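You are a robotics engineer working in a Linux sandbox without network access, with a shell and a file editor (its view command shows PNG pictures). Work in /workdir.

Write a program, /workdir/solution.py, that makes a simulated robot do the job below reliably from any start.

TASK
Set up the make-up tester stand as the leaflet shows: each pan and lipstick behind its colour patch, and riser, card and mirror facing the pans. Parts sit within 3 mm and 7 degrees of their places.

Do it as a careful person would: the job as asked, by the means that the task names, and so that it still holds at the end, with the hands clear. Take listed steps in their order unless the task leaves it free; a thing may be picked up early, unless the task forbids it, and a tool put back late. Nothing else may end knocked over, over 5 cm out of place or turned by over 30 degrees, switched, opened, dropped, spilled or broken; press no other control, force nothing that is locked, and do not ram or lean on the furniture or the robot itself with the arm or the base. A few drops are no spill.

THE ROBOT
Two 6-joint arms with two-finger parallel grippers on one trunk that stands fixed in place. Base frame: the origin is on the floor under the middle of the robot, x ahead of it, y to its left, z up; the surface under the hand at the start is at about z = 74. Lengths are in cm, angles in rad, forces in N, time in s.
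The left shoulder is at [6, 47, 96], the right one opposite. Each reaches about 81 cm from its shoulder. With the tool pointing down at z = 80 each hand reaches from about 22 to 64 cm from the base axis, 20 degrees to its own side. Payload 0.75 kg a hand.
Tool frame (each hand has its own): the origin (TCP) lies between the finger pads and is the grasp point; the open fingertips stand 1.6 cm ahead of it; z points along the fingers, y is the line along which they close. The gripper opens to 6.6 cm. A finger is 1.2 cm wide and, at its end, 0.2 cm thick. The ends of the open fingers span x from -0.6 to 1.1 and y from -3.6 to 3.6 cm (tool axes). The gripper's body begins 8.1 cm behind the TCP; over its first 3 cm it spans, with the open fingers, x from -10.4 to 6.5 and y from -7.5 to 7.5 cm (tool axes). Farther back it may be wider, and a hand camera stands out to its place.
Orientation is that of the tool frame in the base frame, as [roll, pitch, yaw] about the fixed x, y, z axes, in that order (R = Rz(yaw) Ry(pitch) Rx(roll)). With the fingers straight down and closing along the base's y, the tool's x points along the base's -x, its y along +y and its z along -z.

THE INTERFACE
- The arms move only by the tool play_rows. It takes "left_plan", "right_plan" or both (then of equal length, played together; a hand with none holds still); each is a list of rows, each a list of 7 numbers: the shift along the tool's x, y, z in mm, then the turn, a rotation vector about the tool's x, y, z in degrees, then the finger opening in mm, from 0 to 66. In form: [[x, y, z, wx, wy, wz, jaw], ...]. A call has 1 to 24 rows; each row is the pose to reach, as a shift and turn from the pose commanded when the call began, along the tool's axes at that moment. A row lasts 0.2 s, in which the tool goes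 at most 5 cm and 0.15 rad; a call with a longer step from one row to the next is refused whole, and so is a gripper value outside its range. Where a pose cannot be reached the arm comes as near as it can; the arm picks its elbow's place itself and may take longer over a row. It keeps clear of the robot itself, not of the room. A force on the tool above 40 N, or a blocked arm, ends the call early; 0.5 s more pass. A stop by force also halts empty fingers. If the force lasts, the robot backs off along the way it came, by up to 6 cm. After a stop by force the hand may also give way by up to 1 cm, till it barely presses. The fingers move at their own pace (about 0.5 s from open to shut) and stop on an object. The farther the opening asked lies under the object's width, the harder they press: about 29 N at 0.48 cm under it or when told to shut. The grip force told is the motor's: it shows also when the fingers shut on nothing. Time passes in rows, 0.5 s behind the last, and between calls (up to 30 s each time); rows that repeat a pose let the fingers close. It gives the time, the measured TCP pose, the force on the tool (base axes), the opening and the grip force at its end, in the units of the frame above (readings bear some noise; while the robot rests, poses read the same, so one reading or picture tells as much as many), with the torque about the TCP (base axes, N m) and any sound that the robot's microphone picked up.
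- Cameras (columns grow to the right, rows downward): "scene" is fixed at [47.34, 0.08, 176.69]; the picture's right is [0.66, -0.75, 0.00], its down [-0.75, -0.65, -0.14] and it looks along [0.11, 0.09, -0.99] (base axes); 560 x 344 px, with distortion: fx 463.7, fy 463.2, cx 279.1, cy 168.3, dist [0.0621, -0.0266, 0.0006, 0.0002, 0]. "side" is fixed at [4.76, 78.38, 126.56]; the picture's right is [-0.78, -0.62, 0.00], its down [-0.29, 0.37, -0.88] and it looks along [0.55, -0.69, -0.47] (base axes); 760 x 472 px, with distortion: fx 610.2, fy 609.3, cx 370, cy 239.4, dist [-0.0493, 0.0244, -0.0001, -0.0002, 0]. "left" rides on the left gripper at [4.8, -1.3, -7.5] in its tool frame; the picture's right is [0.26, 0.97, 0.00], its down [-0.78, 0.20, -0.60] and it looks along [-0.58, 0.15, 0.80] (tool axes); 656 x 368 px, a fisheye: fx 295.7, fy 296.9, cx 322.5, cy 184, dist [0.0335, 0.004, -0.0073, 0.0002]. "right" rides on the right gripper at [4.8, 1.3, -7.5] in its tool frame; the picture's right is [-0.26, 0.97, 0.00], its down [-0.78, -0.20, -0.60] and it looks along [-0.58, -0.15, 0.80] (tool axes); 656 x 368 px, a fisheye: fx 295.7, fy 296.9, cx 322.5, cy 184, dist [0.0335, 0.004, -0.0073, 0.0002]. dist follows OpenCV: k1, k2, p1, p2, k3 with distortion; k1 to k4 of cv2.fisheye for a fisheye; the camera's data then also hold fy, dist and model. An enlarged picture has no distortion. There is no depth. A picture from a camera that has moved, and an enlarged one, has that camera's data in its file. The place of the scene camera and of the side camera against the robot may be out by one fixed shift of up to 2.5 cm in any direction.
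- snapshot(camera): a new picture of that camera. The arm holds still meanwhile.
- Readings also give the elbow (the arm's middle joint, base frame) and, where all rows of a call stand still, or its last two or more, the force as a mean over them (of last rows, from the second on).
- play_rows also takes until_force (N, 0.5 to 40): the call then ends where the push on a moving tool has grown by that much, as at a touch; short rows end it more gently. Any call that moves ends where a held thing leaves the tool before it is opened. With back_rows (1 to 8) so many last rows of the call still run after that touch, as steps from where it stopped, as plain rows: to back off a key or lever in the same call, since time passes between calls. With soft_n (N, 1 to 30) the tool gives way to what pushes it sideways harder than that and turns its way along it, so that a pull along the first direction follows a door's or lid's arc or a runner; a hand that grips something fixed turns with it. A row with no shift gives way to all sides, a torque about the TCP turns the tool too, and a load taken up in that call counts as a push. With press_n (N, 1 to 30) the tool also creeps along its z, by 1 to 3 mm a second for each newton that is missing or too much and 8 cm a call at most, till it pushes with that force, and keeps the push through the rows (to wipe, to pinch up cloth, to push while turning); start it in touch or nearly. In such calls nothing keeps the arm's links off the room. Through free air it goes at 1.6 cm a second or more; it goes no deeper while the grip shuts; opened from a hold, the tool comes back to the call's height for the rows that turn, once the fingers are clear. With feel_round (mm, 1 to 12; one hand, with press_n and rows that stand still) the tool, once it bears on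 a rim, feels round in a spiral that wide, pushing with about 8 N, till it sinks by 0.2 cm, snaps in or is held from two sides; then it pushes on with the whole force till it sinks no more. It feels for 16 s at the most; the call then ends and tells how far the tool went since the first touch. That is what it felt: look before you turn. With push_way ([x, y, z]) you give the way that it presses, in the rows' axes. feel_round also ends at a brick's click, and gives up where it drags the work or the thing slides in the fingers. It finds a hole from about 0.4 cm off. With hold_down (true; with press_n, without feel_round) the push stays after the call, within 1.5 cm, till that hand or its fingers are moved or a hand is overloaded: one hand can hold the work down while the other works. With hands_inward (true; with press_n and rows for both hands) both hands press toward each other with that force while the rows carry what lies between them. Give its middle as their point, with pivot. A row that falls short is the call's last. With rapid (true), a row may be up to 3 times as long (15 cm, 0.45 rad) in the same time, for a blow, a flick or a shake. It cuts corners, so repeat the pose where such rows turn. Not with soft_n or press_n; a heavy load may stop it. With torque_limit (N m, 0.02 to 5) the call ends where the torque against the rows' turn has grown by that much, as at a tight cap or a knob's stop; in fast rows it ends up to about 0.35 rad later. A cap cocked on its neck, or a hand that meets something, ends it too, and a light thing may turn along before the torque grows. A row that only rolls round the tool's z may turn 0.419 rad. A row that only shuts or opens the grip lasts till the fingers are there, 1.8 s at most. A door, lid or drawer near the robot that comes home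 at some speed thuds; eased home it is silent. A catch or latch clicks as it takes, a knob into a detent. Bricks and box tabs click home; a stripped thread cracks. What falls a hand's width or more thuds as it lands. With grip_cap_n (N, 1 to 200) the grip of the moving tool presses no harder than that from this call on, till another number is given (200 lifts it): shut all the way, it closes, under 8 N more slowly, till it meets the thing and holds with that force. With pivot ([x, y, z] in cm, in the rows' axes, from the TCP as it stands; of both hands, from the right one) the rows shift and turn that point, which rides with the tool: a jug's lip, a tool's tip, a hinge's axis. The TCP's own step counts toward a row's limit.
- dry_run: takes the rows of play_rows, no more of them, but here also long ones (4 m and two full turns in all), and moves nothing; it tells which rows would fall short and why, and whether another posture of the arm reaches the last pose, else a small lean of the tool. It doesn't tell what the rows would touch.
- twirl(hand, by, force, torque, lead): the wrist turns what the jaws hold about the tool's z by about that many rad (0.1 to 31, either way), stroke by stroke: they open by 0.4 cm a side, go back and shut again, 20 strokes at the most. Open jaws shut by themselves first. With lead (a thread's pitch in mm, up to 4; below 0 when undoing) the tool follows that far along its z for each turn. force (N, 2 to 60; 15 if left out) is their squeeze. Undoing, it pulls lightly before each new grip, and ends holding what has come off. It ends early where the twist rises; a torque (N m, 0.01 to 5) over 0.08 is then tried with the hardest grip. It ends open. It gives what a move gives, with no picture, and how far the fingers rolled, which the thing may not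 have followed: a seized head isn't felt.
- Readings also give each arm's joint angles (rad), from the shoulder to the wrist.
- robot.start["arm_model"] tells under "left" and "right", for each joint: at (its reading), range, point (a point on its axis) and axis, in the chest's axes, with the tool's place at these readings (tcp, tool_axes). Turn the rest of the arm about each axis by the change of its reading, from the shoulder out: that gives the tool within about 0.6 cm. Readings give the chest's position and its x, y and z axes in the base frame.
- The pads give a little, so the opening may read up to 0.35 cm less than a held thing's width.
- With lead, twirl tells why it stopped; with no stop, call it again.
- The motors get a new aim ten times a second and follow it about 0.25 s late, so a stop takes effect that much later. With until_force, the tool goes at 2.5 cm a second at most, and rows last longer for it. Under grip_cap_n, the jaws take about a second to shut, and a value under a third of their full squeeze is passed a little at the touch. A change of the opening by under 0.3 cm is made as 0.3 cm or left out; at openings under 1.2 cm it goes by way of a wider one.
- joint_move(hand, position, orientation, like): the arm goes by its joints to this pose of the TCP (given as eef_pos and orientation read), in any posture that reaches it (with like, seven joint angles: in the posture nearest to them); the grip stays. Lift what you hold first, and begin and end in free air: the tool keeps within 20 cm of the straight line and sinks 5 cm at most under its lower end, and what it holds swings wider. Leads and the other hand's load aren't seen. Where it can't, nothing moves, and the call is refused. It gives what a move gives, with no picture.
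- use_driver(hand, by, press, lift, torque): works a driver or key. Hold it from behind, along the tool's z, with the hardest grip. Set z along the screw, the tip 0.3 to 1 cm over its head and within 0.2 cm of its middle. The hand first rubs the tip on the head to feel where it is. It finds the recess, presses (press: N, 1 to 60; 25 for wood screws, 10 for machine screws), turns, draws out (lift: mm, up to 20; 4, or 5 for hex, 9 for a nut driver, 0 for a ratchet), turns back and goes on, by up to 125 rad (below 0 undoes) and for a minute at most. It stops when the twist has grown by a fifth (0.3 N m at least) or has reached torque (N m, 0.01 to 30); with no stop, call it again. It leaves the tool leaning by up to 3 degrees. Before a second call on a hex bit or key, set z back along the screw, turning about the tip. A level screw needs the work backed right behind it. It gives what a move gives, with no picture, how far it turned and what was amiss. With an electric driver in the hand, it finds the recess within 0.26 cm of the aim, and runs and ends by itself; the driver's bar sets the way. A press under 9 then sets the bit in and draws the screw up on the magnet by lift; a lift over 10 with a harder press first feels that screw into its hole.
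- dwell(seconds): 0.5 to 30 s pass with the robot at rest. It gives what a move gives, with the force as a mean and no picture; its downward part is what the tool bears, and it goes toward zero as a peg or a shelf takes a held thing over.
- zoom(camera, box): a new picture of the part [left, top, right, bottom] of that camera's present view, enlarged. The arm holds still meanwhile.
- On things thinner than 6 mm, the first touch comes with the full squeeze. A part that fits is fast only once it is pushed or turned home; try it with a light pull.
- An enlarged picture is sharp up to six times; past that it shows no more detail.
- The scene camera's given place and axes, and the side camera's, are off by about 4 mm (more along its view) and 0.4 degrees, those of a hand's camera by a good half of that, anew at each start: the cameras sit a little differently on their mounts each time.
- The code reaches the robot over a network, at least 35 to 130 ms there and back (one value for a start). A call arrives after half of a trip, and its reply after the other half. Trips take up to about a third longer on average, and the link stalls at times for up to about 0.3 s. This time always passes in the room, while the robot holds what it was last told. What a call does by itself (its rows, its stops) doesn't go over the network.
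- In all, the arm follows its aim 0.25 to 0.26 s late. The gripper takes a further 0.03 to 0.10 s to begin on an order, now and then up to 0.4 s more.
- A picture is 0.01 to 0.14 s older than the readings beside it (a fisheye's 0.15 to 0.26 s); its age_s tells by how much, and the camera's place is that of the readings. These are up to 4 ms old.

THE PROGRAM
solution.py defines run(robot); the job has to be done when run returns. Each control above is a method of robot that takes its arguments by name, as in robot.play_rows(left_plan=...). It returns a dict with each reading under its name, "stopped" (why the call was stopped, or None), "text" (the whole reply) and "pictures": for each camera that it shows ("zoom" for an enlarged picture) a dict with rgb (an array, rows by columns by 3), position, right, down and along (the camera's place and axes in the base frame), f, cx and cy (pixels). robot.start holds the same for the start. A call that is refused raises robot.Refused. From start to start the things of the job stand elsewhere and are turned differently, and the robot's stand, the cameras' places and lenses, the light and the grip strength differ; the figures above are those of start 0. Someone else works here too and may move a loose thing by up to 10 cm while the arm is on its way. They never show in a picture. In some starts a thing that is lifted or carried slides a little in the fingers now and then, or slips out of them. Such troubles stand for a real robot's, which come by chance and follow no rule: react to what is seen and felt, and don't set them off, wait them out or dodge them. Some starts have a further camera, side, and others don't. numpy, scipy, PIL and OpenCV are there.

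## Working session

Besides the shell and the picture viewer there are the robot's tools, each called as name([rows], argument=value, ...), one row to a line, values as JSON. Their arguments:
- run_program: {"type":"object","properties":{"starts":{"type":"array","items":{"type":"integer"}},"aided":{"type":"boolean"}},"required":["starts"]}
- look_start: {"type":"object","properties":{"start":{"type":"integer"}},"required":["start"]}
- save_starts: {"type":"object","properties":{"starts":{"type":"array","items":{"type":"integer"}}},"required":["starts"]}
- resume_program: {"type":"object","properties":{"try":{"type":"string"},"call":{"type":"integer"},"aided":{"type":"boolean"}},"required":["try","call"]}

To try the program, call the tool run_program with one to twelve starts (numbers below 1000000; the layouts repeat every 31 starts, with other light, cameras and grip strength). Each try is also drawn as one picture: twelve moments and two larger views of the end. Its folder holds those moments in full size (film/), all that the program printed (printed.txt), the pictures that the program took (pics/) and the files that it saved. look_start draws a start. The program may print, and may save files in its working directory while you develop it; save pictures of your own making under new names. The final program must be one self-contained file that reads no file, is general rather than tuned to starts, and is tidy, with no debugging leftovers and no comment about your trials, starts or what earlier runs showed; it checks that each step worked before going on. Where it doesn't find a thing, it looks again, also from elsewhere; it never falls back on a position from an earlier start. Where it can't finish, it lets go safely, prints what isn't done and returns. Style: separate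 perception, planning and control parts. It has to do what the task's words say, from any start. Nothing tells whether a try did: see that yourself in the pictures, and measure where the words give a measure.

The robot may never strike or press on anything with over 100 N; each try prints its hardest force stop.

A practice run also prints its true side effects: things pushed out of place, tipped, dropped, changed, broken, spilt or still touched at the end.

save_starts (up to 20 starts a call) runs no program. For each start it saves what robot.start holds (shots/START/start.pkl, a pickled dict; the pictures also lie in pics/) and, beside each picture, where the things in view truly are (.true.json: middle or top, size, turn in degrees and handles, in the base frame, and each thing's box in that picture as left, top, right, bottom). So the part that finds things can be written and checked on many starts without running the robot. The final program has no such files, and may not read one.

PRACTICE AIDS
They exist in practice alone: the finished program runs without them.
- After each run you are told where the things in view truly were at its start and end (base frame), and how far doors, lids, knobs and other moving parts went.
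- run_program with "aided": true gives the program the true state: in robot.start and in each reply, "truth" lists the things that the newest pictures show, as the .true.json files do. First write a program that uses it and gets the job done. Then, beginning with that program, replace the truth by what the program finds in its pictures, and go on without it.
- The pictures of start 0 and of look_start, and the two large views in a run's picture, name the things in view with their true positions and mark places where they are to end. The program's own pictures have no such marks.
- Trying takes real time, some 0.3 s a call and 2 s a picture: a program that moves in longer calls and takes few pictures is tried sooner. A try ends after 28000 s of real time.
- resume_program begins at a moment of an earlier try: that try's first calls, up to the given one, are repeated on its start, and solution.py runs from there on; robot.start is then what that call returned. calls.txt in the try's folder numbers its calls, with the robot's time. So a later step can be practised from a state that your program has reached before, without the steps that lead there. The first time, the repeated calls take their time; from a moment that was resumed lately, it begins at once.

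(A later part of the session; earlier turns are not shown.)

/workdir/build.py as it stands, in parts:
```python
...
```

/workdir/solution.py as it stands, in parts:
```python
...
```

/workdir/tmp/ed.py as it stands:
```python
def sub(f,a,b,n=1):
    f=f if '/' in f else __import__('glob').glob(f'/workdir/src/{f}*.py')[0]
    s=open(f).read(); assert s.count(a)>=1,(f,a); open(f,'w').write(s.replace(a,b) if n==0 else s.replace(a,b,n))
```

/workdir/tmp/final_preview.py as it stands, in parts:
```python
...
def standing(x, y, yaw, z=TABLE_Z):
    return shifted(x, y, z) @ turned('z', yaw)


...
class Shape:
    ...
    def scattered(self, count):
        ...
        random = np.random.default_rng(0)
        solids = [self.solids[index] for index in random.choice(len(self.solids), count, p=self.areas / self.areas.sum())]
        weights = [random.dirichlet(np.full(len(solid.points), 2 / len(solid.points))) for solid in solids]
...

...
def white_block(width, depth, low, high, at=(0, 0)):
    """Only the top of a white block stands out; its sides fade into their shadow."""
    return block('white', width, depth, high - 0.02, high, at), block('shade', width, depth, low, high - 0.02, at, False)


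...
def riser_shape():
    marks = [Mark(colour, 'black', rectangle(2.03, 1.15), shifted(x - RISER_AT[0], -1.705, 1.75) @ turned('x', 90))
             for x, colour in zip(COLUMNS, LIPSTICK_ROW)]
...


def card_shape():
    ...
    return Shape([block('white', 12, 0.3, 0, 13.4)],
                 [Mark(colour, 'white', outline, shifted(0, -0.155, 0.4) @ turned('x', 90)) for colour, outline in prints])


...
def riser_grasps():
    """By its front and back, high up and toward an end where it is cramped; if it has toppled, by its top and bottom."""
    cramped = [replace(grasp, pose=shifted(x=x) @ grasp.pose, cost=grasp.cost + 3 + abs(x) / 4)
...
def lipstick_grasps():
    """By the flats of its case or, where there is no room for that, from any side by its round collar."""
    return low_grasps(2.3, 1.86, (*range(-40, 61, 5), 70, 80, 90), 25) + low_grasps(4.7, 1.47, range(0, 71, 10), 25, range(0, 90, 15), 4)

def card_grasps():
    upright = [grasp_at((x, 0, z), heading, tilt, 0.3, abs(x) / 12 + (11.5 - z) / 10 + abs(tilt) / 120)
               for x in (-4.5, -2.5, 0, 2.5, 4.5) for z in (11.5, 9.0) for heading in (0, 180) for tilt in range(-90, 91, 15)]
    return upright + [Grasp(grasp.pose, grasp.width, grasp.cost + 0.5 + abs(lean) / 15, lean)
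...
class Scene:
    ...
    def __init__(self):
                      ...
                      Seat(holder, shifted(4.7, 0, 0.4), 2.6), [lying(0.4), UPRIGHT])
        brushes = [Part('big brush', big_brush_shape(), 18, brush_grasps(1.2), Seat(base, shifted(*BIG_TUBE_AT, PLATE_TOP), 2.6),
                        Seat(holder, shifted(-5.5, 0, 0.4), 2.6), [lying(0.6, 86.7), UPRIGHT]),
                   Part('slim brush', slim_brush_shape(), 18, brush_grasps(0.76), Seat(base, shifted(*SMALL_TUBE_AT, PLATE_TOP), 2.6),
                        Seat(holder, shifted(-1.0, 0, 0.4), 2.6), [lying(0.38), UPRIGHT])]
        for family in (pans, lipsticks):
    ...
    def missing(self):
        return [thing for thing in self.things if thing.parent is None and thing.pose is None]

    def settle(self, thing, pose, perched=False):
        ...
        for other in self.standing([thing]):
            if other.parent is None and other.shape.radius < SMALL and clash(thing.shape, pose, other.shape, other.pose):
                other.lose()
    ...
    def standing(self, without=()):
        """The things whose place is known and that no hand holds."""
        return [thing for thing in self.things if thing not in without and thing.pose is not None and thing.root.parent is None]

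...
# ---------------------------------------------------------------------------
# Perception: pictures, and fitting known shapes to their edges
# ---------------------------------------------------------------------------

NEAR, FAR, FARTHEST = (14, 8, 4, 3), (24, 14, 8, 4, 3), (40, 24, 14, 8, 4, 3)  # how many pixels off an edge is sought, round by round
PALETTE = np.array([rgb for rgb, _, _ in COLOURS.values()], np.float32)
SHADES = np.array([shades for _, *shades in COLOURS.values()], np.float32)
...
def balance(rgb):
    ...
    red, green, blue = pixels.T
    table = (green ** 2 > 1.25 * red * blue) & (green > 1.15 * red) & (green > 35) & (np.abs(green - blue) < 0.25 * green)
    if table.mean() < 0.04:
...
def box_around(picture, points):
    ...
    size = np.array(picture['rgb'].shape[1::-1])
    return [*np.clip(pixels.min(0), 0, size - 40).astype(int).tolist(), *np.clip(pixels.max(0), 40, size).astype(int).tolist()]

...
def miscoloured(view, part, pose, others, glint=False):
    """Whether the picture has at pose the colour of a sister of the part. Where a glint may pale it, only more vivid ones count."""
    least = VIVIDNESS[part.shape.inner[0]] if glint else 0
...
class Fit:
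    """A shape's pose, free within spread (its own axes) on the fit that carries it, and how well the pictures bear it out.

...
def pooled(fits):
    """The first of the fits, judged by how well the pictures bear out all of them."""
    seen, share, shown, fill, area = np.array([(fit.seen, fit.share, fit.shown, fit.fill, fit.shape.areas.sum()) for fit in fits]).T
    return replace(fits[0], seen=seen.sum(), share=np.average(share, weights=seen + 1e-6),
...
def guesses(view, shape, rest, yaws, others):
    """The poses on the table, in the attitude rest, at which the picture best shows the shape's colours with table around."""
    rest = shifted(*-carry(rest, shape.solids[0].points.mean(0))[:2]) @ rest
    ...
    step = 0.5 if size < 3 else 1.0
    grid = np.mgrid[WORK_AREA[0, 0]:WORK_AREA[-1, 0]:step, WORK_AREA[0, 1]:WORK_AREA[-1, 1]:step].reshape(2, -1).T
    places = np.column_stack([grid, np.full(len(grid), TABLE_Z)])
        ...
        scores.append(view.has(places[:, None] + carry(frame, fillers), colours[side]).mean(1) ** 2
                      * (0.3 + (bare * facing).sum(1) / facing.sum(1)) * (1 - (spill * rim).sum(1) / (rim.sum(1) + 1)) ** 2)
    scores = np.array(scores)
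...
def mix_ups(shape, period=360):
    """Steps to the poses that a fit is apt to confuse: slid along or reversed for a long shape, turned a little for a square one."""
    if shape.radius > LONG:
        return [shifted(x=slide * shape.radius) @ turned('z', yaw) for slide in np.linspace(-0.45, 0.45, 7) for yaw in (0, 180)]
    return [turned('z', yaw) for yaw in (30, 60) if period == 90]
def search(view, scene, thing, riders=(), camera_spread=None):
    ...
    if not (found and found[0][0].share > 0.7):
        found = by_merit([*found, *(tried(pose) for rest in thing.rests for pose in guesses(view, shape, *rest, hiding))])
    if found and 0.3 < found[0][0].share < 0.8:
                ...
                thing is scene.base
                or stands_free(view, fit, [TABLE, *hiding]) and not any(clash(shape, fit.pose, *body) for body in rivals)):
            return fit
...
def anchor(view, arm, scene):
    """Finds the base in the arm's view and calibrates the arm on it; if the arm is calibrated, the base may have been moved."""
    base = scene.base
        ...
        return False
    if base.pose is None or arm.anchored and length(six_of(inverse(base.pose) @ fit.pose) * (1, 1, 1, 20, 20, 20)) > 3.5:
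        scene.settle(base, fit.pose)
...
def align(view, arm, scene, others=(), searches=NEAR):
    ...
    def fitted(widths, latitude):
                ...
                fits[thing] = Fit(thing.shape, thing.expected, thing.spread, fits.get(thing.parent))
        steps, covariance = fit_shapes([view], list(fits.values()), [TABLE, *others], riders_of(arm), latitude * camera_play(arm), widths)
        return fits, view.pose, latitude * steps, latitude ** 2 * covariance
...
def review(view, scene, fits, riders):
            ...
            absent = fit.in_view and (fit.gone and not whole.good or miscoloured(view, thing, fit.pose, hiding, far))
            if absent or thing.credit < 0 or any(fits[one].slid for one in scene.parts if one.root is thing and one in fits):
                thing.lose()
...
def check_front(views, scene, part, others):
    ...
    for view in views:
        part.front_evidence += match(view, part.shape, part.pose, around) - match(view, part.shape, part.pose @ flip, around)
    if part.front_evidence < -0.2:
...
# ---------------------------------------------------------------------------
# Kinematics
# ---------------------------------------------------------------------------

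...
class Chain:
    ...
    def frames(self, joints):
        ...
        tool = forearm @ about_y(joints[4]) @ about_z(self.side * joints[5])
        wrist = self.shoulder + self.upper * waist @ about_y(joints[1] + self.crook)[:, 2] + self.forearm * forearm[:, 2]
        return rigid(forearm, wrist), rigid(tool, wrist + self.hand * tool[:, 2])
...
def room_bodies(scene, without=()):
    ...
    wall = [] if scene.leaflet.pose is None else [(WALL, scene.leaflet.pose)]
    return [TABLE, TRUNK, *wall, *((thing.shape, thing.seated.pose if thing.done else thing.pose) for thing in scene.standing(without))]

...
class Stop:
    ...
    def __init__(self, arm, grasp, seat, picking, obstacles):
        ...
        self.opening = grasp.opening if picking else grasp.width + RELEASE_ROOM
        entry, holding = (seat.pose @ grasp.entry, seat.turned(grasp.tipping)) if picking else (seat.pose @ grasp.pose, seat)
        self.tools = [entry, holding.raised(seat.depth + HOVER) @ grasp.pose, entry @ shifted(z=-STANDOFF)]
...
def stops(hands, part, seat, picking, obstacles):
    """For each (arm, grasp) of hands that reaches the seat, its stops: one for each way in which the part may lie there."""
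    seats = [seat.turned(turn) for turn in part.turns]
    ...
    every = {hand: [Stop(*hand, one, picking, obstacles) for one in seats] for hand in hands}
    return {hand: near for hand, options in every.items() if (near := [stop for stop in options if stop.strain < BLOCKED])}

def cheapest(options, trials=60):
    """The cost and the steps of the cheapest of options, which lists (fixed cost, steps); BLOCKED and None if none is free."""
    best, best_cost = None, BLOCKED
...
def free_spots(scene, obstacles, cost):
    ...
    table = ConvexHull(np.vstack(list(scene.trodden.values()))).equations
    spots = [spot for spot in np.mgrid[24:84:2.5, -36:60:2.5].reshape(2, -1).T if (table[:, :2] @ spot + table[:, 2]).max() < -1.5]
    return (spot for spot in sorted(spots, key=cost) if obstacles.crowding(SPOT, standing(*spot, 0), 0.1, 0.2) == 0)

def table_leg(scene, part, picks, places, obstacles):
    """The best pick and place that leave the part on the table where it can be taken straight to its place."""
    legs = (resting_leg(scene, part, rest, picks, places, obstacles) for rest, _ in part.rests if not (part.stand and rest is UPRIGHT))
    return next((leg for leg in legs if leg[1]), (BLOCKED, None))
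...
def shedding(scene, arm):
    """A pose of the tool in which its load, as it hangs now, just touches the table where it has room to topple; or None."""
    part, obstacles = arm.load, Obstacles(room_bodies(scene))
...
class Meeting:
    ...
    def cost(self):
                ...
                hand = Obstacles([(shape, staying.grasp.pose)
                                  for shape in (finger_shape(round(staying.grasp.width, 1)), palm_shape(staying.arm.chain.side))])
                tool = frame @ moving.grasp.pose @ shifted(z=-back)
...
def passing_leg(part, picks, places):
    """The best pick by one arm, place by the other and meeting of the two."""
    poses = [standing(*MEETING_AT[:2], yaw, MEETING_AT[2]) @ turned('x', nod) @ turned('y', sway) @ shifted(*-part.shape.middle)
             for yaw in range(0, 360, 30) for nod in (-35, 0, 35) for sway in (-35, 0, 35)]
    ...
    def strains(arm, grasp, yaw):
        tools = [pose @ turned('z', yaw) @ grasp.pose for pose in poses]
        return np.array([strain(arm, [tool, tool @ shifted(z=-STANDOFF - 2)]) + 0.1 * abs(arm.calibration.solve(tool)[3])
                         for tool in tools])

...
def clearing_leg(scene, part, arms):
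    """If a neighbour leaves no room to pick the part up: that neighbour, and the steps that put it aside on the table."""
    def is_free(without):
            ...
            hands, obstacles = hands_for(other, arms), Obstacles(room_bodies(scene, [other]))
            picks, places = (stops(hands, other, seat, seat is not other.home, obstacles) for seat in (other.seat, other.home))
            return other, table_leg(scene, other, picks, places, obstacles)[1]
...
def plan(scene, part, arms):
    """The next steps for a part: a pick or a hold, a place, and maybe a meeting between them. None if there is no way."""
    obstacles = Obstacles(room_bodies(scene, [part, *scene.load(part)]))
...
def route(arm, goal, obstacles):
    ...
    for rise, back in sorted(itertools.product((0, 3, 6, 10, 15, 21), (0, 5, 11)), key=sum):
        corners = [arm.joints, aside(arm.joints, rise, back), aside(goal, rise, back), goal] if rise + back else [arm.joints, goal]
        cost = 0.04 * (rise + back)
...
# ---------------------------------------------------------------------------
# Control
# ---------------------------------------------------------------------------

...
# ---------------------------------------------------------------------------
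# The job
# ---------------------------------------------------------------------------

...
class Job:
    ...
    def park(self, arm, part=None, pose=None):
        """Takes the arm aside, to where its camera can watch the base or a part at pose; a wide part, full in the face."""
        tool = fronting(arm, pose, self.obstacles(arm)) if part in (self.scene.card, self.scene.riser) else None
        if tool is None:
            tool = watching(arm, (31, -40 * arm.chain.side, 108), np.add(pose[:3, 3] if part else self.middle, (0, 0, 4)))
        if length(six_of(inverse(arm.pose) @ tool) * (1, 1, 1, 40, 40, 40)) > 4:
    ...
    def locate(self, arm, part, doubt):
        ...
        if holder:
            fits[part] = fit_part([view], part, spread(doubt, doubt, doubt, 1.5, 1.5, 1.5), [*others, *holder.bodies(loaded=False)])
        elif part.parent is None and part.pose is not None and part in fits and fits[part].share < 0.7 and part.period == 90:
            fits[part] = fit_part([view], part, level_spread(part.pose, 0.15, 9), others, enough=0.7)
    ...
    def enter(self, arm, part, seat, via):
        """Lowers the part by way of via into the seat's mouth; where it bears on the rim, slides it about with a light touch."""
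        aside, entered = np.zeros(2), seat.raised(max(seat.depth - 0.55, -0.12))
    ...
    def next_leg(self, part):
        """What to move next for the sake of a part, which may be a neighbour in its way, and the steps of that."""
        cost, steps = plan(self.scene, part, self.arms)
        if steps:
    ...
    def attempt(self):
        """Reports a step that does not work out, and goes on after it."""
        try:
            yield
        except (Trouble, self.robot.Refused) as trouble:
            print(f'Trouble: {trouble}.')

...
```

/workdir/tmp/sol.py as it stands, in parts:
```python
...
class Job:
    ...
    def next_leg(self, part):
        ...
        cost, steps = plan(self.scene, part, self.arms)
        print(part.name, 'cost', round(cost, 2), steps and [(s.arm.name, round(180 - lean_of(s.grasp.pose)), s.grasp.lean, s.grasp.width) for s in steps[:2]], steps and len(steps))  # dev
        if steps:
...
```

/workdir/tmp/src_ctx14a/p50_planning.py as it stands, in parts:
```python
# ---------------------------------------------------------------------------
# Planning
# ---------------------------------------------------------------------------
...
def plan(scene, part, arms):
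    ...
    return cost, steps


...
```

```bash
cd /workdir && cat > tmp/e.py <<'EOF'
from ed import sub
def br(f, before, after, indent):
    """break a line between before and after (separated by one space)"""
    sub(f, before + ' ' + after, before + '\n' + ' ' * indent + after)
br('p10', 'solids = [self.solids[index]', 'for index in random.choice', 18)
sub('p20', "    return block('white', width, depth, high - 0.02, high, at), block('shade', width, depth, low, high - 0.02, at, False)",
 "    return (block('white', width, depth, high - 0.02, high, at),\n            block('shade', width, depth, low, high - 0.02, at, False))")
br('p20', "@ turned('x', 90))", "for colour, outline in prints", 18)
sub('p25', '"""By its front and back, high up and toward an end where it is cramped; if it has toppled, by its top and bottom."""',
 '"""By its front and back, high up and toward an end where it is cramped; if toppled, by its top and bottom."""')
sub('p25', "    return low_grasps(2.3, 1.86, (*range(-40, 61, 5), 70, 80, 90), 25) + low_grasps(4.7, 1.47, range(0, 71, 10), 25, range(0, 90, 15), 4)",
 "    return (low_grasps(2.3, 1.86, (*range(-40, 61, 5), 70, 80, 90), 25)\n            + low_grasps(4.7, 1.47, range(0, 71, 10), 25, range(0, 90, 15), 4))")
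br('p25', "for z in (11.5, 9.0)", "for heading in (0, 180)", 15)
sub('p25', """brush_grasps(1.2), Seat(base, shifted(*BIG_TUBE_AT, PLATE_TOP), 2.6),""", """brush_grasps(1.2),\n                        Seat(base, shifted(*BIG_TUBE_AT, PLATE_TOP), 2.6),""")
sub('p25', """brush_grasps(0.76), Seat(base, shifted(*SMALL_TUBE_AT, PLATE_TOP), 2.6),""", """brush_grasps(0.76),\n                        Seat(base, shifted(*SMALL_TUBE_AT, PLATE_TOP), 2.6),""")
sub('p25', "other.shape.radius < SMALL and clash(", "other.shape.radius < SMALL \\\n                    and clash(")
br('p25', "return [thing for thing in self.things", "if thing not in without and thing.pose", 16)
sub('p30', "NEAR, FAR, FARTHEST = (14, 8, 4, 3), (24, 14, 8, 4, 3), (40, 24, 14, 8, 4, 3)  # how many pixels off an edge is sought, round by round\n",
 "# How many pixels off an edge is sought, round by round.\nNEAR, FAR, FARTHEST = (14, 8, 4, 3), (24, 14, 8, 4, 3), (40, 24, 14, 8, 4, 3)\n")
sub('p30', "    table = (green ** 2 > 1.25 * red * blue) & (green > 1.15 * red) & (green > 35) & (np.abs(green - blue) < 0.25 * green)",
 "    table = ((green ** 2 > 1.25 * red * blue) & (green > 1.15 * red)\n             & (green > 35) & (np.abs(green - blue) < 0.25 * green))")
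br('p30', "size - 40).astype(int).tolist(),", "*np.clip(pixels.max(0)", 12)
sub('p30', '"""Whether the picture has at pose the colour of a sister of the part. Where a glint may pale it, only more vivid ones count."""',
 '"""Whether the picture has at pose the colour of a sister of the part; with a glint, of a more vivid one."""')
sub('p30', "A shape's pose, free within spread (its own axes) on the fit that carries it, and how well the pictures bear it out.",
 "A shape's pose, free within spread (its own axes) on the fit that carries it, and how well pictures bear it out.")
br('p30', "fit.shape.areas.sum())", "for fit in fits]).T", 47)
br('p35', "(0.3 + (bare * facing).sum(1) / facing.sum(1))", "* (1 - (spill", 22)
sub('p35', '"""The poses on the table, in the attitude rest, at which the picture best shows the shape\'s colours with table around."""',
 '"""The poses, in the attitude rest, at which the picture best shows the shape\'s colours with table around."""')
sub('p35', '"""Steps to the poses that a fit is apt to confuse: slid along or reversed for a long shape, turned a little for a square one."""',
 '"""Steps to poses that a fit is apt to confuse: a long shape slid along or reversed, a square one turned."""')
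br('p35', "@ turned('z', yaw)", "for slide in np.linspace", 16)
br('p35', "found = by_merit([*found, *(tried(pose) for rest in thing.rests", "for pose in guesses(view, shape, *rest", 36)
br('p35', "or stands_free(view, fit, [TABLE, *hiding])", "and not any(clash", 16)
sub('p38', '"""Finds the base in the arm\'s view and calibrates the arm on it; if the arm is calibrated, the base may have been moved."""',
 '"""Finds the base in the arm\'s view and calibrates the arm on it; a calibrated arm tells if the base was moved."""')
sub('p38', "if base.pose is None or arm.anchored and length(", "if base.pose is None \\\n            or arm.anchored and length(")
br('p38', "[TABLE, *others], riders_of(arm),", "latitude * camera_play(arm), widths)", 39)
sub('p38', "thing.credit < 0 or any(fits[one].slid", "thing.credit < 0 \\\n                    or any(fits[one].slid")
sub('p38', "        part.front_evidence += match(view, part.shape, part.pose, around) - match(view, part.shape, part.pose @ flip, around)",
 "        part.front_evidence += (match(view, part.shape, part.pose, around)\n                                - match(view, part.shape, part.pose @ flip, around))")
sub('p40', "        wrist = self.shoulder + self.upper * waist @ about_y(joints[1] + self.crook)[:, 2] + self.forearm * forearm[:, 2]",
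 "        wrist = (self.shoulder + self.upper * waist @ about_y(joints[1] + self.crook)[:, 2]\n                 + self.forearm * forearm[:, 2])")
br('p50', "if thing.done else thing.pose)", "for thing in scene.standing(without))]", 35)
sub('p50', "        entry, holding = (seat.pose @ grasp.entry, seat.turned(grasp.tipping)) if picking else (seat.pose @ grasp.pose, seat)",
 "        entry, holding = ((seat.pose @ grasp.entry, seat.turned(grasp.tipping)) if picking\n                          else (seat.pose @ grasp.pose, seat))")
sub('p50', "its stops: one for each way in which the part may lie there.", "its stops: one for each way the part may lie there.")
br('p50', "for hand, options in every.items()", "if (near :=", 12)
sub('p50', '"""The cost and the steps of the cheapest of options, which lists (fixed cost, steps); BLOCKED and None if none is free."""',
 '"""The cost and steps of the cheapest of options, which lists (fixed cost, steps); BLOCKED, None if none is free."""')
br('p50', ".reshape(2, -1).T", "if (table[:, :2] @ spot", 13)
br('p50', "picks, places, obstacles)", "for rest, _ in part.rests if not", 12)
sub('p50', '"""A pose of the tool in which its load, as it hangs now, just touches the table where it has room to topple; or None."""',
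 '"""A pose of the tool in which its load just touches the table where it has room to topple; or None."""')
sub('p50', """        if strain(arm, [tool, shifted(z=HOVER) @ tool]) + obstacles.hand_cost(arm, tool, arm.grasp.width + RELEASE_ROOM) \\
                + obstacles.crowding(part.shape, tool @ part.offset, 0.05, 0.1) < BLOCKED:""",
"""        if (strain(arm, [tool, shifted(z=HOVER) @ tool])
                + obstacles.hand_cost(arm, tool, arm.grasp.width + RELEASE_ROOM)
                + obstacles.crowding(part.shape, tool @ part.offset, 0.05, 0.1)) < BLOCKED:""")
br('p50', "(finger_shape(round(staying.grasp.width, 1)),", "palm_shape(staying.arm.chain.side))])", 48)
br('p50', "@ turned('y', sway)", "@ shifted(*-part.shape.middle)", 13)
sub('p50', """        return np.array([strain(arm, [tool, tool @ shifted(z=-STANDOFF - 2)]) + 0.1 * abs(arm.calibration.solve(tool)[3])
                         for tool in tools])""", """        return np.array([strain(arm, [tool, tool @ shifted(z=-STANDOFF - 2)])
                         + 0.1 * abs(arm.calibration.solve(tool)[3]) for tool in tools])""")
sub('p50', "If a neighbour leaves no room to pick the part up: that neighbour, and the steps that put it aside on the table.",
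 "If a neighbour leaves no room to pick the part up: that neighbour, and the steps that put it aside.")
br('p50', "stops(hands, other, seat, seat is not other.home, obstacles)", "for seat in (other.seat, other.home))", 29)
sub('p50', "The next steps for a part: a pick or a hold, a place, and maybe a meeting between them. None if there is no way.",
 "The cost of the next steps for a part, and those: a pick or a hold, a place, and maybe a meeting; or None.")
sub('p50', "        corners = [arm.joints, aside(arm.joints, rise, back), aside(goal, rise, back), goal] if rise + back else [arm.joints, goal]",
 "        corners = ([arm.joints, aside(arm.joints, rise, back), aside(goal, rise, back), goal] if rise + back\n                   else [arm.joints, goal])")
sub('p70', "Takes the arm aside, to where its camera can watch the base or a part at pose; a wide part, full in the face.",
 "Takes the arm aside, to where its camera can watch the base or a part at pose; a wide one, from the front.")
br('p70', "108),", "np.add(pose[:3, 3] if part", 28)
br('p70', "spread(doubt, doubt, doubt, 1.5, 1.5, 1.5),", "[*others, *holder.bodies", 34)
sub('p70', "part in fits and fits[part].share < 0.7 and part.period == 90:", "part in fits \\\n                and fits[part].share < 0.7 and part.period == 90:")
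sub('p70', "Lowers the part by way of via into the seat's mouth; where it bears on the rim, slides it about with a light touch.",
 "Lowers the part by way of via into the seat's mouth; where it bears on the rim, slides it about lightly.")
EOF
(cd tmp && python3 e.py) && python3 build.py tmp/fp2.py && cat > tmp/astcmp.py <<'EOF'
import ast,sys
def norm(f):
    t=ast.parse(open(f).read())
    for n in ast.walk(t):
        if isinstance(n,(ast.FunctionDef,ast.ClassDef,ast.Module)) and n.body and isinstance(n.body[0],ast.Expr) and isinstance(n.body[0].value,ast.Constant):
            n.body[0].value.value=''
    return ast.unparse(t).splitlines()
import difflib
for l in difflib.unified_diff(norm(sys.argv[1]),norm(sys.argv[2]),lineterm='',n=0): print(l[:220])
EOF
python3 tmp/astcmp.py tmp/final_preview.py tmp/fp2.py; for f in src/p*.py; do awk -v f=$(basename $f) 'length($0)>120 && $0 !~ /# dev$/ {print f":"NR":"length($0)": "$0}' $f; done
```

```text
p25_things.py:270:121:         thing.doubt, thing.credit = 0.6 * (thing is not self.base), math.inf if thing in (self.base, self.leaflet) else 0
p30_vision.py:337:123:     camera, origins, state = views[0].pose, [inverse(ground(fit)) @ fit.pose for fit in fits], np.zeros(bounds[-1]) + start
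p30_vision.py:349:121:                 slope = np.column_stack([normal, -(normal * seen[:, :2]).sum(1) / seen[:, 2]]) * view.focal / seen[:, 2:]
p30_vision.py:350:121:                 slope, jacobian, link = np.hstack([slope, np.cross(seen, slope)]), np.zeros((len(seen), len(state))), fit
p30_vision.py:357:124:                 trust = weight * telling ** (2 * (search > 6)) / (1 + (miss / tolerance) ** 2) ** 2 / (1.2 * tolerance) ** 2
p30_vision.py:360:122:                 matches[fit].extend(zip((weight > 0.2) & (np.abs(miss) < 1.6), telling, np.abs(outline.ways[:, 0]) < 0.5))
p35_survey.py:18:122:     free = view.shows(view.pixels(ring)) & (cast(eye, unit(ring - eye), [(shape, pose), *others])[0] > length(ring - eye))
p35_survey.py:59:127:         poses.append((scores[turn, place] * promise(view, shape, frame @ rest, carry(frame, ring), others) ** 2, frame @ rest))
p38_look.py:74:125:             pose = (thing.parent.pose @ inverse(fit.carrier.pose) if thing.parent else view.pose @ inverse(found)) @ fit.pose
p50_planning.py:240:124:     held, hands = {(hold.arm, hold.grasp): [hold]}, [(arm, grasp) for arm, grasp in hands_for(part, arms) if not grasp.lean]
p50_planning.py:249:124:         return bool(free_stops(stops(hands_for(part, arms), part, part.seat, True, Obstacles(room_bodies(scene, without)))))
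p50_planning.py:286:122:         tipped, end = turned_about((6 * side, 0, 0), 'y', 6 * side), seat.pose @ shifted(0.3 * side, 0, seat.depth - 0.65)
p70_job.py:89:125:         around = np.array(list(itertools.product((-7, 7), (-7, 7), (-3, 12 if part is self.scene.card else 7)))) + part.place
```

```bash
cd /workdir && cat > tmp/e.py <<'EOF'
from ed import sub
sub('p25', "        thing.doubt, thing.credit = 0.6 * (thing is not self.base), math.inf if thing in (self.base, self.leaflet) else 0\n",
 "        thing.doubt = 0.6 * (thing is not self.base)\n        thing.credit = math.inf if thing in (self.base, self.leaflet) else 0\n")
sub('p30', "    camera, origins, state = views[0].pose, [inverse(ground(fit)) @ fit.pose for fit in fits], np.zeros(bounds[-1]) + start\n",
 "    camera, origins = views[0].pose, [inverse(ground(fit)) @ fit.pose for fit in fits]\n    state = np.zeros(bounds[-1]) + start\n")
sub('p30', """                slope = np.column_stack([normal, -(normal * seen[:, :2]).sum(1) / seen[:, 2]]) * view.focal / seen[:, 2:]
                slope, jacobian, link = np.hstack([slope, np.cross(seen, slope)]), np.zeros((len(seen), len(state))), fit
""", """                receding = -(normal * seen[:, :2]).sum(1) / seen[:, 2]
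                slope = np.column_stack([normal, receding]) * view.focal / seen[:, 2:]
                slope = np.hstack([slope, np.cross(seen, slope)])
                jacobian, link = np.zeros((len(seen), len(state))), fit
""")
sub('p30', """                trust = weight * telling ** (2 * (search > 6)) / (1 + (miss / tolerance) ** 2) ** 2 / (1.2 * tolerance) ** 2
""", """                trust = (weight * telling ** (2 * (search > 6))
                         / (1 + (miss / tolerance) ** 2) ** 2 / (1.2 * tolerance) ** 2)
""")
sub('p30', """                matches[fit].extend(zip((weight > 0.2) & (np.abs(miss) < 1.6), telling, np.abs(outline.ways[:, 0]) < 0.5))
""", """                hits, across = (weight > 0.2) & (np.abs(miss) < 1.6), np.abs(outline.ways[:, 0]) < 0.5
                matches[fit].extend(zip(hits, telling, across))
""")
sub('p35', """    free = view.shows(view.pixels(ring)) & (cast(eye, unit(ring - eye), [(shape, pose), *others])[0] > length(ring - eye))
""", """    unhidden = cast(eye, unit(ring - eye), [(shape, pose), *others])[0] > length(ring - eye)
    free = view.shows(view.pixels(ring)) & unhidden
""")
sub('p35', """        poses.append((scores[turn, place] * promise(view, shape, frame @ rest, carry(frame, ring), others) ** 2, frame @ rest))
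""", """        score = scores[turn, place] * promise(view, shape, frame @ rest, carry(frame, ring), others) ** 2
        poses.append((score, frame @ rest))
""")
sub('p38', """            pose = (thing.parent.pose @ inverse(fit.carrier.pose) if thing.parent else view.pose @ inverse(found)) @ fit.pose
""", """            correction = thing.parent.pose @ inverse(fit.carrier.pose) if thing.parent else view.pose @ inverse(found)
            pose = correction @ fit.pose
""")
sub('p50', """    held, hands = {(hold.arm, hold.grasp): [hold]}, [(arm, grasp) for arm, grasp in hands_for(part, arms) if not grasp.lean]
""", """    held = {(hold.arm, hold.grasp): [hold]}
    hands = [(arm, grasp) for arm, grasp in hands_for(part, arms) if not grasp.lean]
""")
sub('p50', """        return bool(free_stops(stops(hands_for(part, arms), part, part.seat, True, Obstacles(room_bodies(scene, without)))))
""", """        rest = Obstacles(room_bodies(scene, without))
        return bool(free_stops(stops(hands_for(part, arms), part, part.seat, True, rest)))
""")
sub('p50', """        tipped, end = turned_about((6 * side, 0, 0), 'y', 6 * side), seat.pose @ shifted(0.3 * side, 0, seat.depth - 0.65)
""", """        tipped = turned_about((6 * side, 0, 0), 'y', 6 * side)
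        end = seat.pose @ shifted(0.3 * side, 0, seat.depth - 0.65)
""")
sub('p70', """        around = np.array(list(itertools.product((-7, 7), (-7, 7), (-3, 12 if part is self.scene.card else 7)))) + part.place
""", """        heights = (-3, 12 if part is self.scene.card else 7)
        around = np.array(list(itertools.product((-7, 7), (-7, 7), heights))) + part.place
""")
# plan gives the steps alone
sub('p50', "The cost of the next steps for a part, and those: a pick or a hold, a place, and maybe a meeting; or None.",
 "The next steps for a part: a pick or a hold, a place, and maybe a meeting between them; or None.")
sub('p50', """        if other_cost + 1.5 < cost:
            cost, steps = other_cost, other
    return cost, steps
""", """        if other_cost + 1.5 < cost:
            return other
    return steps
""")
sub('p70', "        cost, steps = plan(self.scene", "        steps = plan(self.scene")
sub('p70', "print(part.name, 'cost', round(cost, 2), steps and", "print(part.name, 'cost', steps and")
# headings
H='# ---------------------------------------------------------------------------\n'
def head(f, text):
    import glob
    p=glob.glob(f'/workdir/src/{f}*.py')[0]; s=open(p).read(); open(p,'w').write(H+'# '+text+'\n'+H+'\n'+s)
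head('p25','The scene: its things, their seats and the ways to grasp them')
head('p35','Perception: seeking things')
head('p38','Perception: keeping track of things and of the hands')
sub('p40','# Kinematics\n','# Kinematics and calibration\n')
sub('p60','# Control\n','# Control: one arm\n')
sub('p70','# The job\n','# Control: the job\n')
sub('p30','# Perception: pictures, and fitting known shapes to their edges','# Perception: pictures, and fitting known shapes to their edges')
sub('p70', '''        """Reports a step that does not work out, and goes on after it."""
        try:
            yield
        except (Trouble, self.robot.Refused) as trouble:
''', '''        """Reports a step that does not work out, whatever the reason, and goes on after it."""
        try:
            yield
        except Exception as trouble:
''')
EOF
(cd tmp && python3 e.py); tail -c 50 src/p50_planning.py | xxd | tail -2; printf '\n' >> src/p50_planning.py; python3 build.py tmp/fp2.py; python3 tmp/astcmp.py tmp/final_preview.py tmp/fp2.py | grep -v '^@@' ; awk 'length($0)>120' tmp/fp2.py; grep -n -B3 '^# -----' tmp/fp2.py | grep -v -- '-----' | head -70; grep -n "plan(" tmp/*.py | grep -v "fp2\|final_prev\|sol.py" | head
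```

```text
--- 
+++ 
-        thing.doubt, thing.credit = (0.6 * (thing is not self.base), math.inf if thing in (self.base, self.leaflet) else 0)
+        thing.doubt = 0.6 * (thing is not self.base)
+        thing.credit = math.inf if thing in (self.base, self.leaflet) else 0
-    camera, origins, state = (views[0].pose, [inverse(ground(fit)) @ fit.pose for fit in fits], np.zeros(bounds[-1]) + start)
+    camera, origins = (views[0].pose, [inverse(ground(fit)) @ fit.pose for fit in fits])
+    state = np.zeros(bounds[-1]) + start
-                slope = np.column_stack([normal, -(normal * seen[:, :2]).sum(1) / seen[:, 2]]) * view.focal / seen[:, 2:]
-                slope, jacobian, link = (np.hstack([slope, np.cross(seen, slope)]), np.zeros((len(seen), len(state))), fit)
+                receding = -(normal * seen[:, :2]).sum(1) / seen[:, 2]
+                slope = np.column_stack([normal, receding]) * view.focal / seen[:, 2:]
+                slope = np.hstack([slope, np.cross(seen, slope)])
+                jacobian, link = (np.zeros((len(seen), len(state))), fit)
-                matches[fit].extend(zip((weight > 0.2) & (np.abs(miss) < 1.6), telling, np.abs(outline.ways[:, 0]) < 0.5))
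+                hits, across = ((weight > 0.2) & (np.abs(miss) < 1.6), np.abs(outline.ways[:, 0]) < 0.5)
+                matches[fit].extend(zip(hits, telling, across))
-    free = view.shows(view.pixels(ring)) & (cast(eye, unit(ring - eye), [(shape, pose), *others])[0] > length(ring - eye))
+    unhidden = cast(eye, unit(ring - eye), [(shape, pose), *others])[0] > length(ring - eye)
+    free = view.shows(view.pixels(ring)) & unhidden
-        poses.append((scores[turn, place] * promise(view, shape, frame @ rest, carry(frame, ring), others) ** 2, frame @ rest))
+        score = scores[turn, place] * promise(view, shape, frame @ rest, carry(frame, ring), others) ** 2
+        poses.append((score, frame @ rest))
-            pose = (thing.parent.pose @ inverse(fit.carrier.pose) if thing.parent else view.pose @ inverse(found)) @ fit.pose
+            correction = thing.parent.pose @ inverse(fit.carrier.pose) if thing.parent else view.pose @ inverse(found)
+            pose = correction @ fit.pose
-    held, hands = ({(hold.arm, hold.grasp): [hold]}, [(arm, grasp) for arm, grasp in hands_for(part, arms) if not grasp.lean])
+    held = {(hold.arm, hold.grasp): [hold]}
+    hands = [(arm, grasp) for arm, grasp in hands_for(part, arms) if not grasp.lean]
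-        return bool(free_stops(stops(hands_for(part, arms), part, part.seat, True, Obstacles(room_bodies(scene, without)))))
+        rest = Obstacles(room_bodies(scene, without))
+        return bool(free_stops(stops(hands_for(part, arms), part, part.seat, True, rest)))
-            cost, steps = (other_cost, other)
-    return (cost, steps)
+            return other
+    return steps
-        tipped, end = (turned_about((6 * side, 0, 0), 'y', 6 * side), seat.pose @ shifted(0.3 * side, 0, seat.depth - 0.65))
+        tipped = turned_about((6 * side, 0, 0), 'y', 6 * side)
+        end = seat.pose @ shifted(0.3 * side, 0, seat.depth - 0.65)
-        around = np.array(list(itertools.product((-7, 7), (-7, 7), (-3, 12 if part is self.scene.card else 7)))) + part.place
+        heights = (-3, 12 if part is self.scene.card else 7)
+        around = np.array(list(itertools.product((-7, 7), (-7, 7), heights))) + part.place
-        cost, steps = plan(self.scene, part, self.arms)
+        steps = plan(self.scene, part, self.arms)
-        except (Trouble, self.robot.Refused) as trouble:
+        except Exception as trouble:
41-COLOUR_INDEX = {name: index for index, name in enumerate(COLOURS)}
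42-
43-
45-# Geometry: poses are 4 x 4 matrices, lengths are in cm
--
264-    return gap
265-
266-
268-# The kit. A part's x runs to the right and its y to the back, as seen from its front.
--
380-    return Shape(solids, step=0.15)
381-
382-
384-# The scene: its things, their seats and the ways to grasp them
--
682-        return [(thing.shape, thing.pose) for thing in self.standing(without)]
683-
684-
686-# Perception: pictures, and fitting known shapes to their edges
--
1058-    return state[camera_slot], np.linalg.inv(information)[camera_slot, camera_slot]
1059-
1060-
1062-# Perception: seeking things
--
1241-                scene.settle(thing, fit.pose)
1242-
1243-
1245-# Perception: keeping track of things and of the hands
--
1412-    return moved_spread(spread(0.2, 0.04, 0.2, 0.7, 3, 0.7), inverse(part.offset) @ shifted(*FINGERTIP))
1413-
1414-
1416-# Kinematics and calibration
--
1571-        self.sag, self.slack = self.sag + change[:6], np.clip(self.slack + change[6:], 0.4 * self.SLACK, 2 * self.SLACK)
1572-
1573-
1575-# Planning
--
1922-    return None
1923-
1924-
1926-# Control: one arm
--
2073-        self.straight(self.pose @ shifted(z=-back))
2074-
2075-
2077-# Control: the job
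tmp/e.py:59:sub('p70', "        cost, steps = plan(self.scene", "        steps = plan(self.scene")
tmp/pl.py:29:                t=time.time(); c,steps=plan(S,p,arms)
tmp/t.py:7:        c,steps=plan(sc,P,job.arms); print('   ',show(c,steps),steps and carry(steps[0].grasp.pose,FINGERTIP).round(1),round(time.time()-t,1))
tmp/t10.py:5:    job,sc,part=rejob(run,st,'card'); t=time.time(); cost,steps=plan(sc,part,job.arms); stop=steps[1]; arm=stop.arm; w=job.other(arm)
tmp/t13.py:12:                c,s=plan(S,q,arms); print('  ',q.name,round(c,1),s and [desc(x) for x in s[:2]],s and len(s))
tmp/t8.py:5:    job,sc,part=rejob(20,st,name); t=time.time(); cost,steps=plan(sc,part,job.arms)
tmp/x8.py:11:        job=upgraded(jobat(run,st,n0)); t=time.time(); c,steps=plan(sc,R,job.arms); print(c,[(s.arm.name,s.grasp.width,round(s.cost,2),s.seat.pose[:3,3].round(1),s.tools[0][:3,2].round(2)) for s in steps],time.time()-t)
tmp/x9.py:10:    if P.pose is not None: print(show(*plan(sc,P,job.arms)),time.time()-t)bash: xxd: command not found
```

```bash
cd /workdir && python3 build.py && python3 build.py solution.py && python3 -m py_compile solution.py && grep -c "# dev" solution.py; grep -n "open(\|pickle\|import " solution.py; grep -n "print(" solution.py; cp solution.py tmp/final_v1.py; cp -r src tmp/src_ctx14b
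```

```text
0
2:import contextlib
3:import copy
4:import functools
5:import itertools
6:import math
7:from dataclasses import dataclass, field, replace
9:import cv2
10:import numpy as np
11:from scipy.spatial import ConvexHull
12:from scipy.spatial.transform import Rotation
2475:            print(f'Trouble: {trouble}.')
2509:    print(f"Not in place: {', '.join(undone)}." if undone else 'All parts are in place.')
```

run_program(starts=[156,157])

```text
start 156: the program ran to its end; ended at 1211 s after 554 calls; force stops 0; side effects: none; picture: runs/043_start156/film.png
truly, at the start (base frame, cm): white tester base middle [56.1, 13.4, 76.1], turned -90.0 degrees; black lipstick riser middle [41.3, 12.0, 75.4], turned -110.0 degrees; blue eyeshadow pan middle [41.5, 29.7, 74.7], turned -98.0 degrees; grey eyeshadow pan middle [43.1, 35.0, 74.7], turned 95.0 degrees; brown eyeshadow pan middle [39.9, 24.0, 74.7], turned -75.0 degrees; pink eyeshadow pan middle [47.7, 32.7, 74.7], turned -88.0 degrees; orange eyeshadow pan middle [54.0, 33.6, 74.7], turned -97.0 degrees; green eyeshadow pan middle [47.4, 40.3, 74.7], turned -100.0 degrees; gold eyeshadow pan middle [60.2, 31.1, 74.7], turned -123.0 degrees; purple eyeshadow pan middle [63.1, 38.5, 74.7], turned -68.0 degrees; orange tester lipstick middle [40.4, 0.3, 77.7], turned -50.0 degrees; purple tester lipstick middle [44.5, -15.2, 77.7], turned -109.0 degrees; red tester lipstick middle [44.9, -0.7, 77.7], turned -77.0 degrees; pink tester lipstick middle [39.5, -10.0, 77.7], turned -59.0 degrees; big blusher brush middle [55.5, -8.7, 80.9], turned -82.0 degrees; slim eyeshadow brush middle [56.1, -13.2, 80.7], turned -82.0 degrees
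truly, at the end (base frame, cm): white tester base middle [56.0, 13.5, 76.1], turned -89.0 degrees; black lipstick riser middle [59.4, 17.0, 77.0], turned -89.0 degrees; blue eyeshadow pan middle [54.8, 14.9, 75.8], turned 91.0 degrees; grey eyeshadow pan middle [50.2, 22.9, 75.8], turned -89.0 degrees; brown eyeshadow pan middle [50.4, 11.0, 75.8], turned 91.0 degrees; pink eyeshadow pan middle [54.8, 23.0, 75.8], turned 91.0 degrees; orange eyeshadow pan middle [50.3, 14.9, 75.8], turned -179.0 degrees; green eyeshadow pan middle [54.9, 10.9, 75.8], turned -179.0 degrees; gold eyeshadow pan middle [50.3, 18.9, 75.8], turned -179.0 degrees; purple eyeshadow pan middle [54.8, 19.0, 75.8], turned -89.0 degrees; orange tester lipstick middle [59.5, 15.0, 80.6], turned 0.0 degrees; purple tester lipstick middle [59.5, 11.0, 80.6], turned 1.0 degrees; red tester lipstick middle [59.4, 23.0, 80.6], turned 1.0 degrees; pink tester lipstick middle [59.4, 19.0, 80.6], turned 1.0 degrees; big blusher brush middle [51.3, 6.7, 82.1], turned -53.0 degrees; slim eyeshadow brush middle [53.9, 3.1, 81.9], turned -18.0 degrees
Trouble: the brown pan is not where it was.
Trouble: the brown pan is not where it was.
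All parts are in place.

start 157: the program ran to its end; ended at 1097 s after 523 calls; force stops 0; side effects: none; picture: runs/043_start157/film.png
truly, at the start (base frame, cm): white tester base middle [48.7, 12.1, 76.1], turned -88.0 degrees; black lipstick riser middle [34.7, 14.2, 75.4], turned -88.0 degrees; blue eyeshadow pan middle [36.5, 27.7, 74.7], turned -113.0 degrees; grey eyeshadow pan middle [36.2, 35.2, 74.7], turned -123.0 degrees; brown eyeshadow pan middle [42.4, 32.4, 74.7], turned -72.0 degrees; pink eyeshadow pan middle [57.1, 44.5, 74.7], turned -53.0 degrees; orange eyeshadow pan middle [52.0, 29.0, 74.7], turned -113.0 degrees; green eyeshadow pan middle [49.3, 34.3, 74.7], turned -110.0 degrees; gold eyeshadow pan middle [57.1, 30.4, 74.7], turned -104.0 degrees; purple eyeshadow pan middle [49.0, 42.5, 74.7], turned -102.0 degrees; orange tester lipstick middle [35.9, -0.9, 77.7], turned -44.0 degrees; purple tester lipstick middle [35.1, -12.1, 77.7], turned -87.0 degrees; red tester lipstick middle [38.6, -5.8, 77.7], turned -123.0 degrees; pink tester lipstick middle [42.5, -15.4, 77.7], turned -108.0 degrees; big blusher brush middle [49.9, -9.0, 80.9], turned -93.0 degrees; slim eyeshadow brush middle [49.6, -13.5, 80.7], turned -93.0 degrees
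truly, at the end (base frame, cm): white tester base middle [48.7, 12.1, 76.1], turned -88.0 degrees; black lipstick riser middle [52.1, 15.7, 77.0], turned -88.0 degrees; blue eyeshadow pan middle [47.5, 13.6, 75.8], turned -87.0 degrees; grey eyeshadow pan middle [42.7, 21.4, 75.8], turned -88.0 degrees; brown eyeshadow pan middle [43.2, 9.4, 75.8], turned 92.0 degrees; pink eyeshadow pan middle [47.2, 21.6, 75.8], turned 2.0 degrees; orange eyeshadow pan middle [43.0, 13.4, 75.8], turned -178.0 degrees; green eyeshadow pan middle [47.6, 9.6, 75.8], turned 2.0 degrees; gold eyeshadow pan middle [42.9, 17.4, 75.8], turned -178.0 degrees; purple eyeshadow pan middle [47.3, 17.5, 75.8], turned -88.0 degrees; orange tester lipstick middle [52.2, 13.7, 80.6], turned 1.0 degrees; purple tester lipstick middle [52.3, 9.8, 80.6], turned 2.0 degrees; red tester lipstick middle [51.9, 21.7, 80.6], turned -88.0 degrees; pink tester lipstick middle [52.1, 17.7, 80.6], turned 92.0 degrees; big blusher brush middle [44.2, 5.2, 82.1], turned -16.0 degrees; slim eyeshadow brush middle [46.9, 1.7, 81.9], turned 0.0 degrees
All parts are in place.
```

View /workdir/runs/043_start156/film.png

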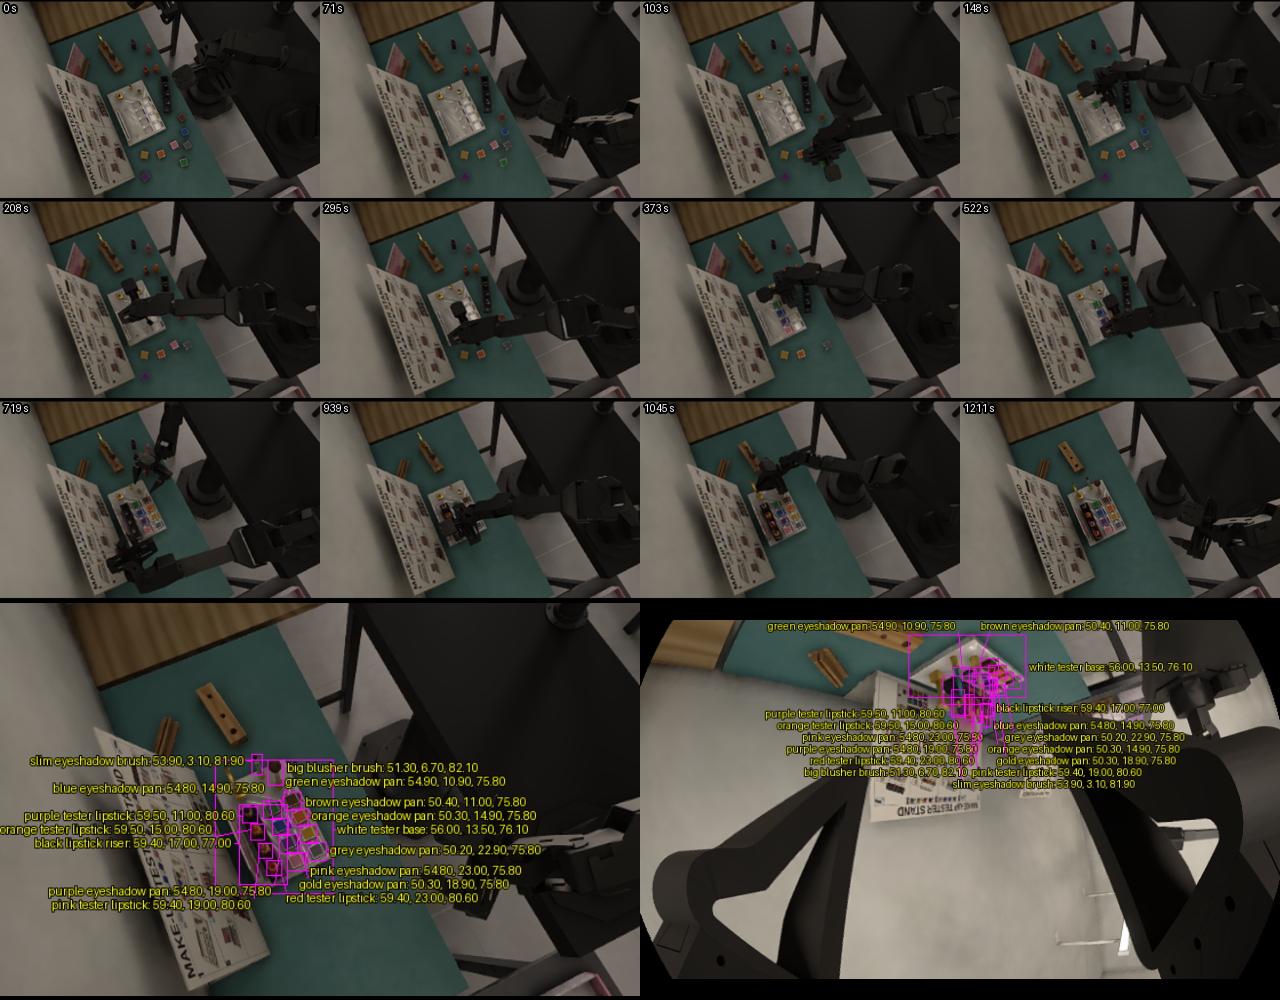

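```bash
cd /workdir; ls runs/043_start156 runs/043_start156/film; ls runs/043_start156/pics | tail -5; ls runs/043_start156/pics | wc -l; tail -3 runs/043_start156/calls.txt; df -h . | tail -1
```

```text
runs/043_start156:
calls.txt
film
film.png
pics
printed.txt
solution.py

runs/043_start156/film:
00_0s.png
01_71s.png
02_103s.png
03_148s.png
04_208s.png
05_295s.png
06_373s.png
07_522s.png
08_719s.png
09_939s.png
10_1045s.png
11_1211s.png
599_zoom.png
602_zoom.json
602_zoom.png
606_zoom.json
606_zoom.png
378
552 1203.0 s play_rows
553 1203.2 s zoom
554 1211.3 s play_rows
/dev/vda        252G   31G   51G  39% /
```

```bash
cd /workdir && cat > tmp/ends.py <<'EOF'
"""montage of the last inspection pictures of each start of a run: ends.py RUN [which: 1=left hand,0=right]"""
import sys,glob,re
from PIL import Image,ImageDraw,ImageOps
run=int(sys.argv[1]); ds=sorted(glob.glob(f'/workdir/runs/{run:03d}_start*'))
if len(sys.argv)>2: ds=ds[int(sys.argv[2]):int(sys.argv[3])]
W,H=400,330; cols=4; tiles=[]
for d in ds:
    ps=sorted(glob.glob(d+'/pics/*_zoom.png'),key=lambda p:int(p.split('/')[-1].split('_')[0]))[-2:]
    for p in ps:
        im=ImageOps.autocontrast(Image.open(p).convert('RGB'),cutoff=0.3,preserve_tone=True); im.thumbnail((W,H)); t=Image.new('RGB',(W,H)); t.paste(im); ImageDraw.Draw(t).text((4,4),d.split('start')[-1],fill='yellow'); tiles.append(t)
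m=Image.new('RGB',(W*cols,H*((len(tiles)+cols-1)//cols)))
for i,t in enumerate(tiles): m.paste(t,(i%cols*W,i//cols*H))
m.save('/workdir/tmp/m.png')
EOF
python3 tmp/ends.py 43
```

```text
(no output)
```

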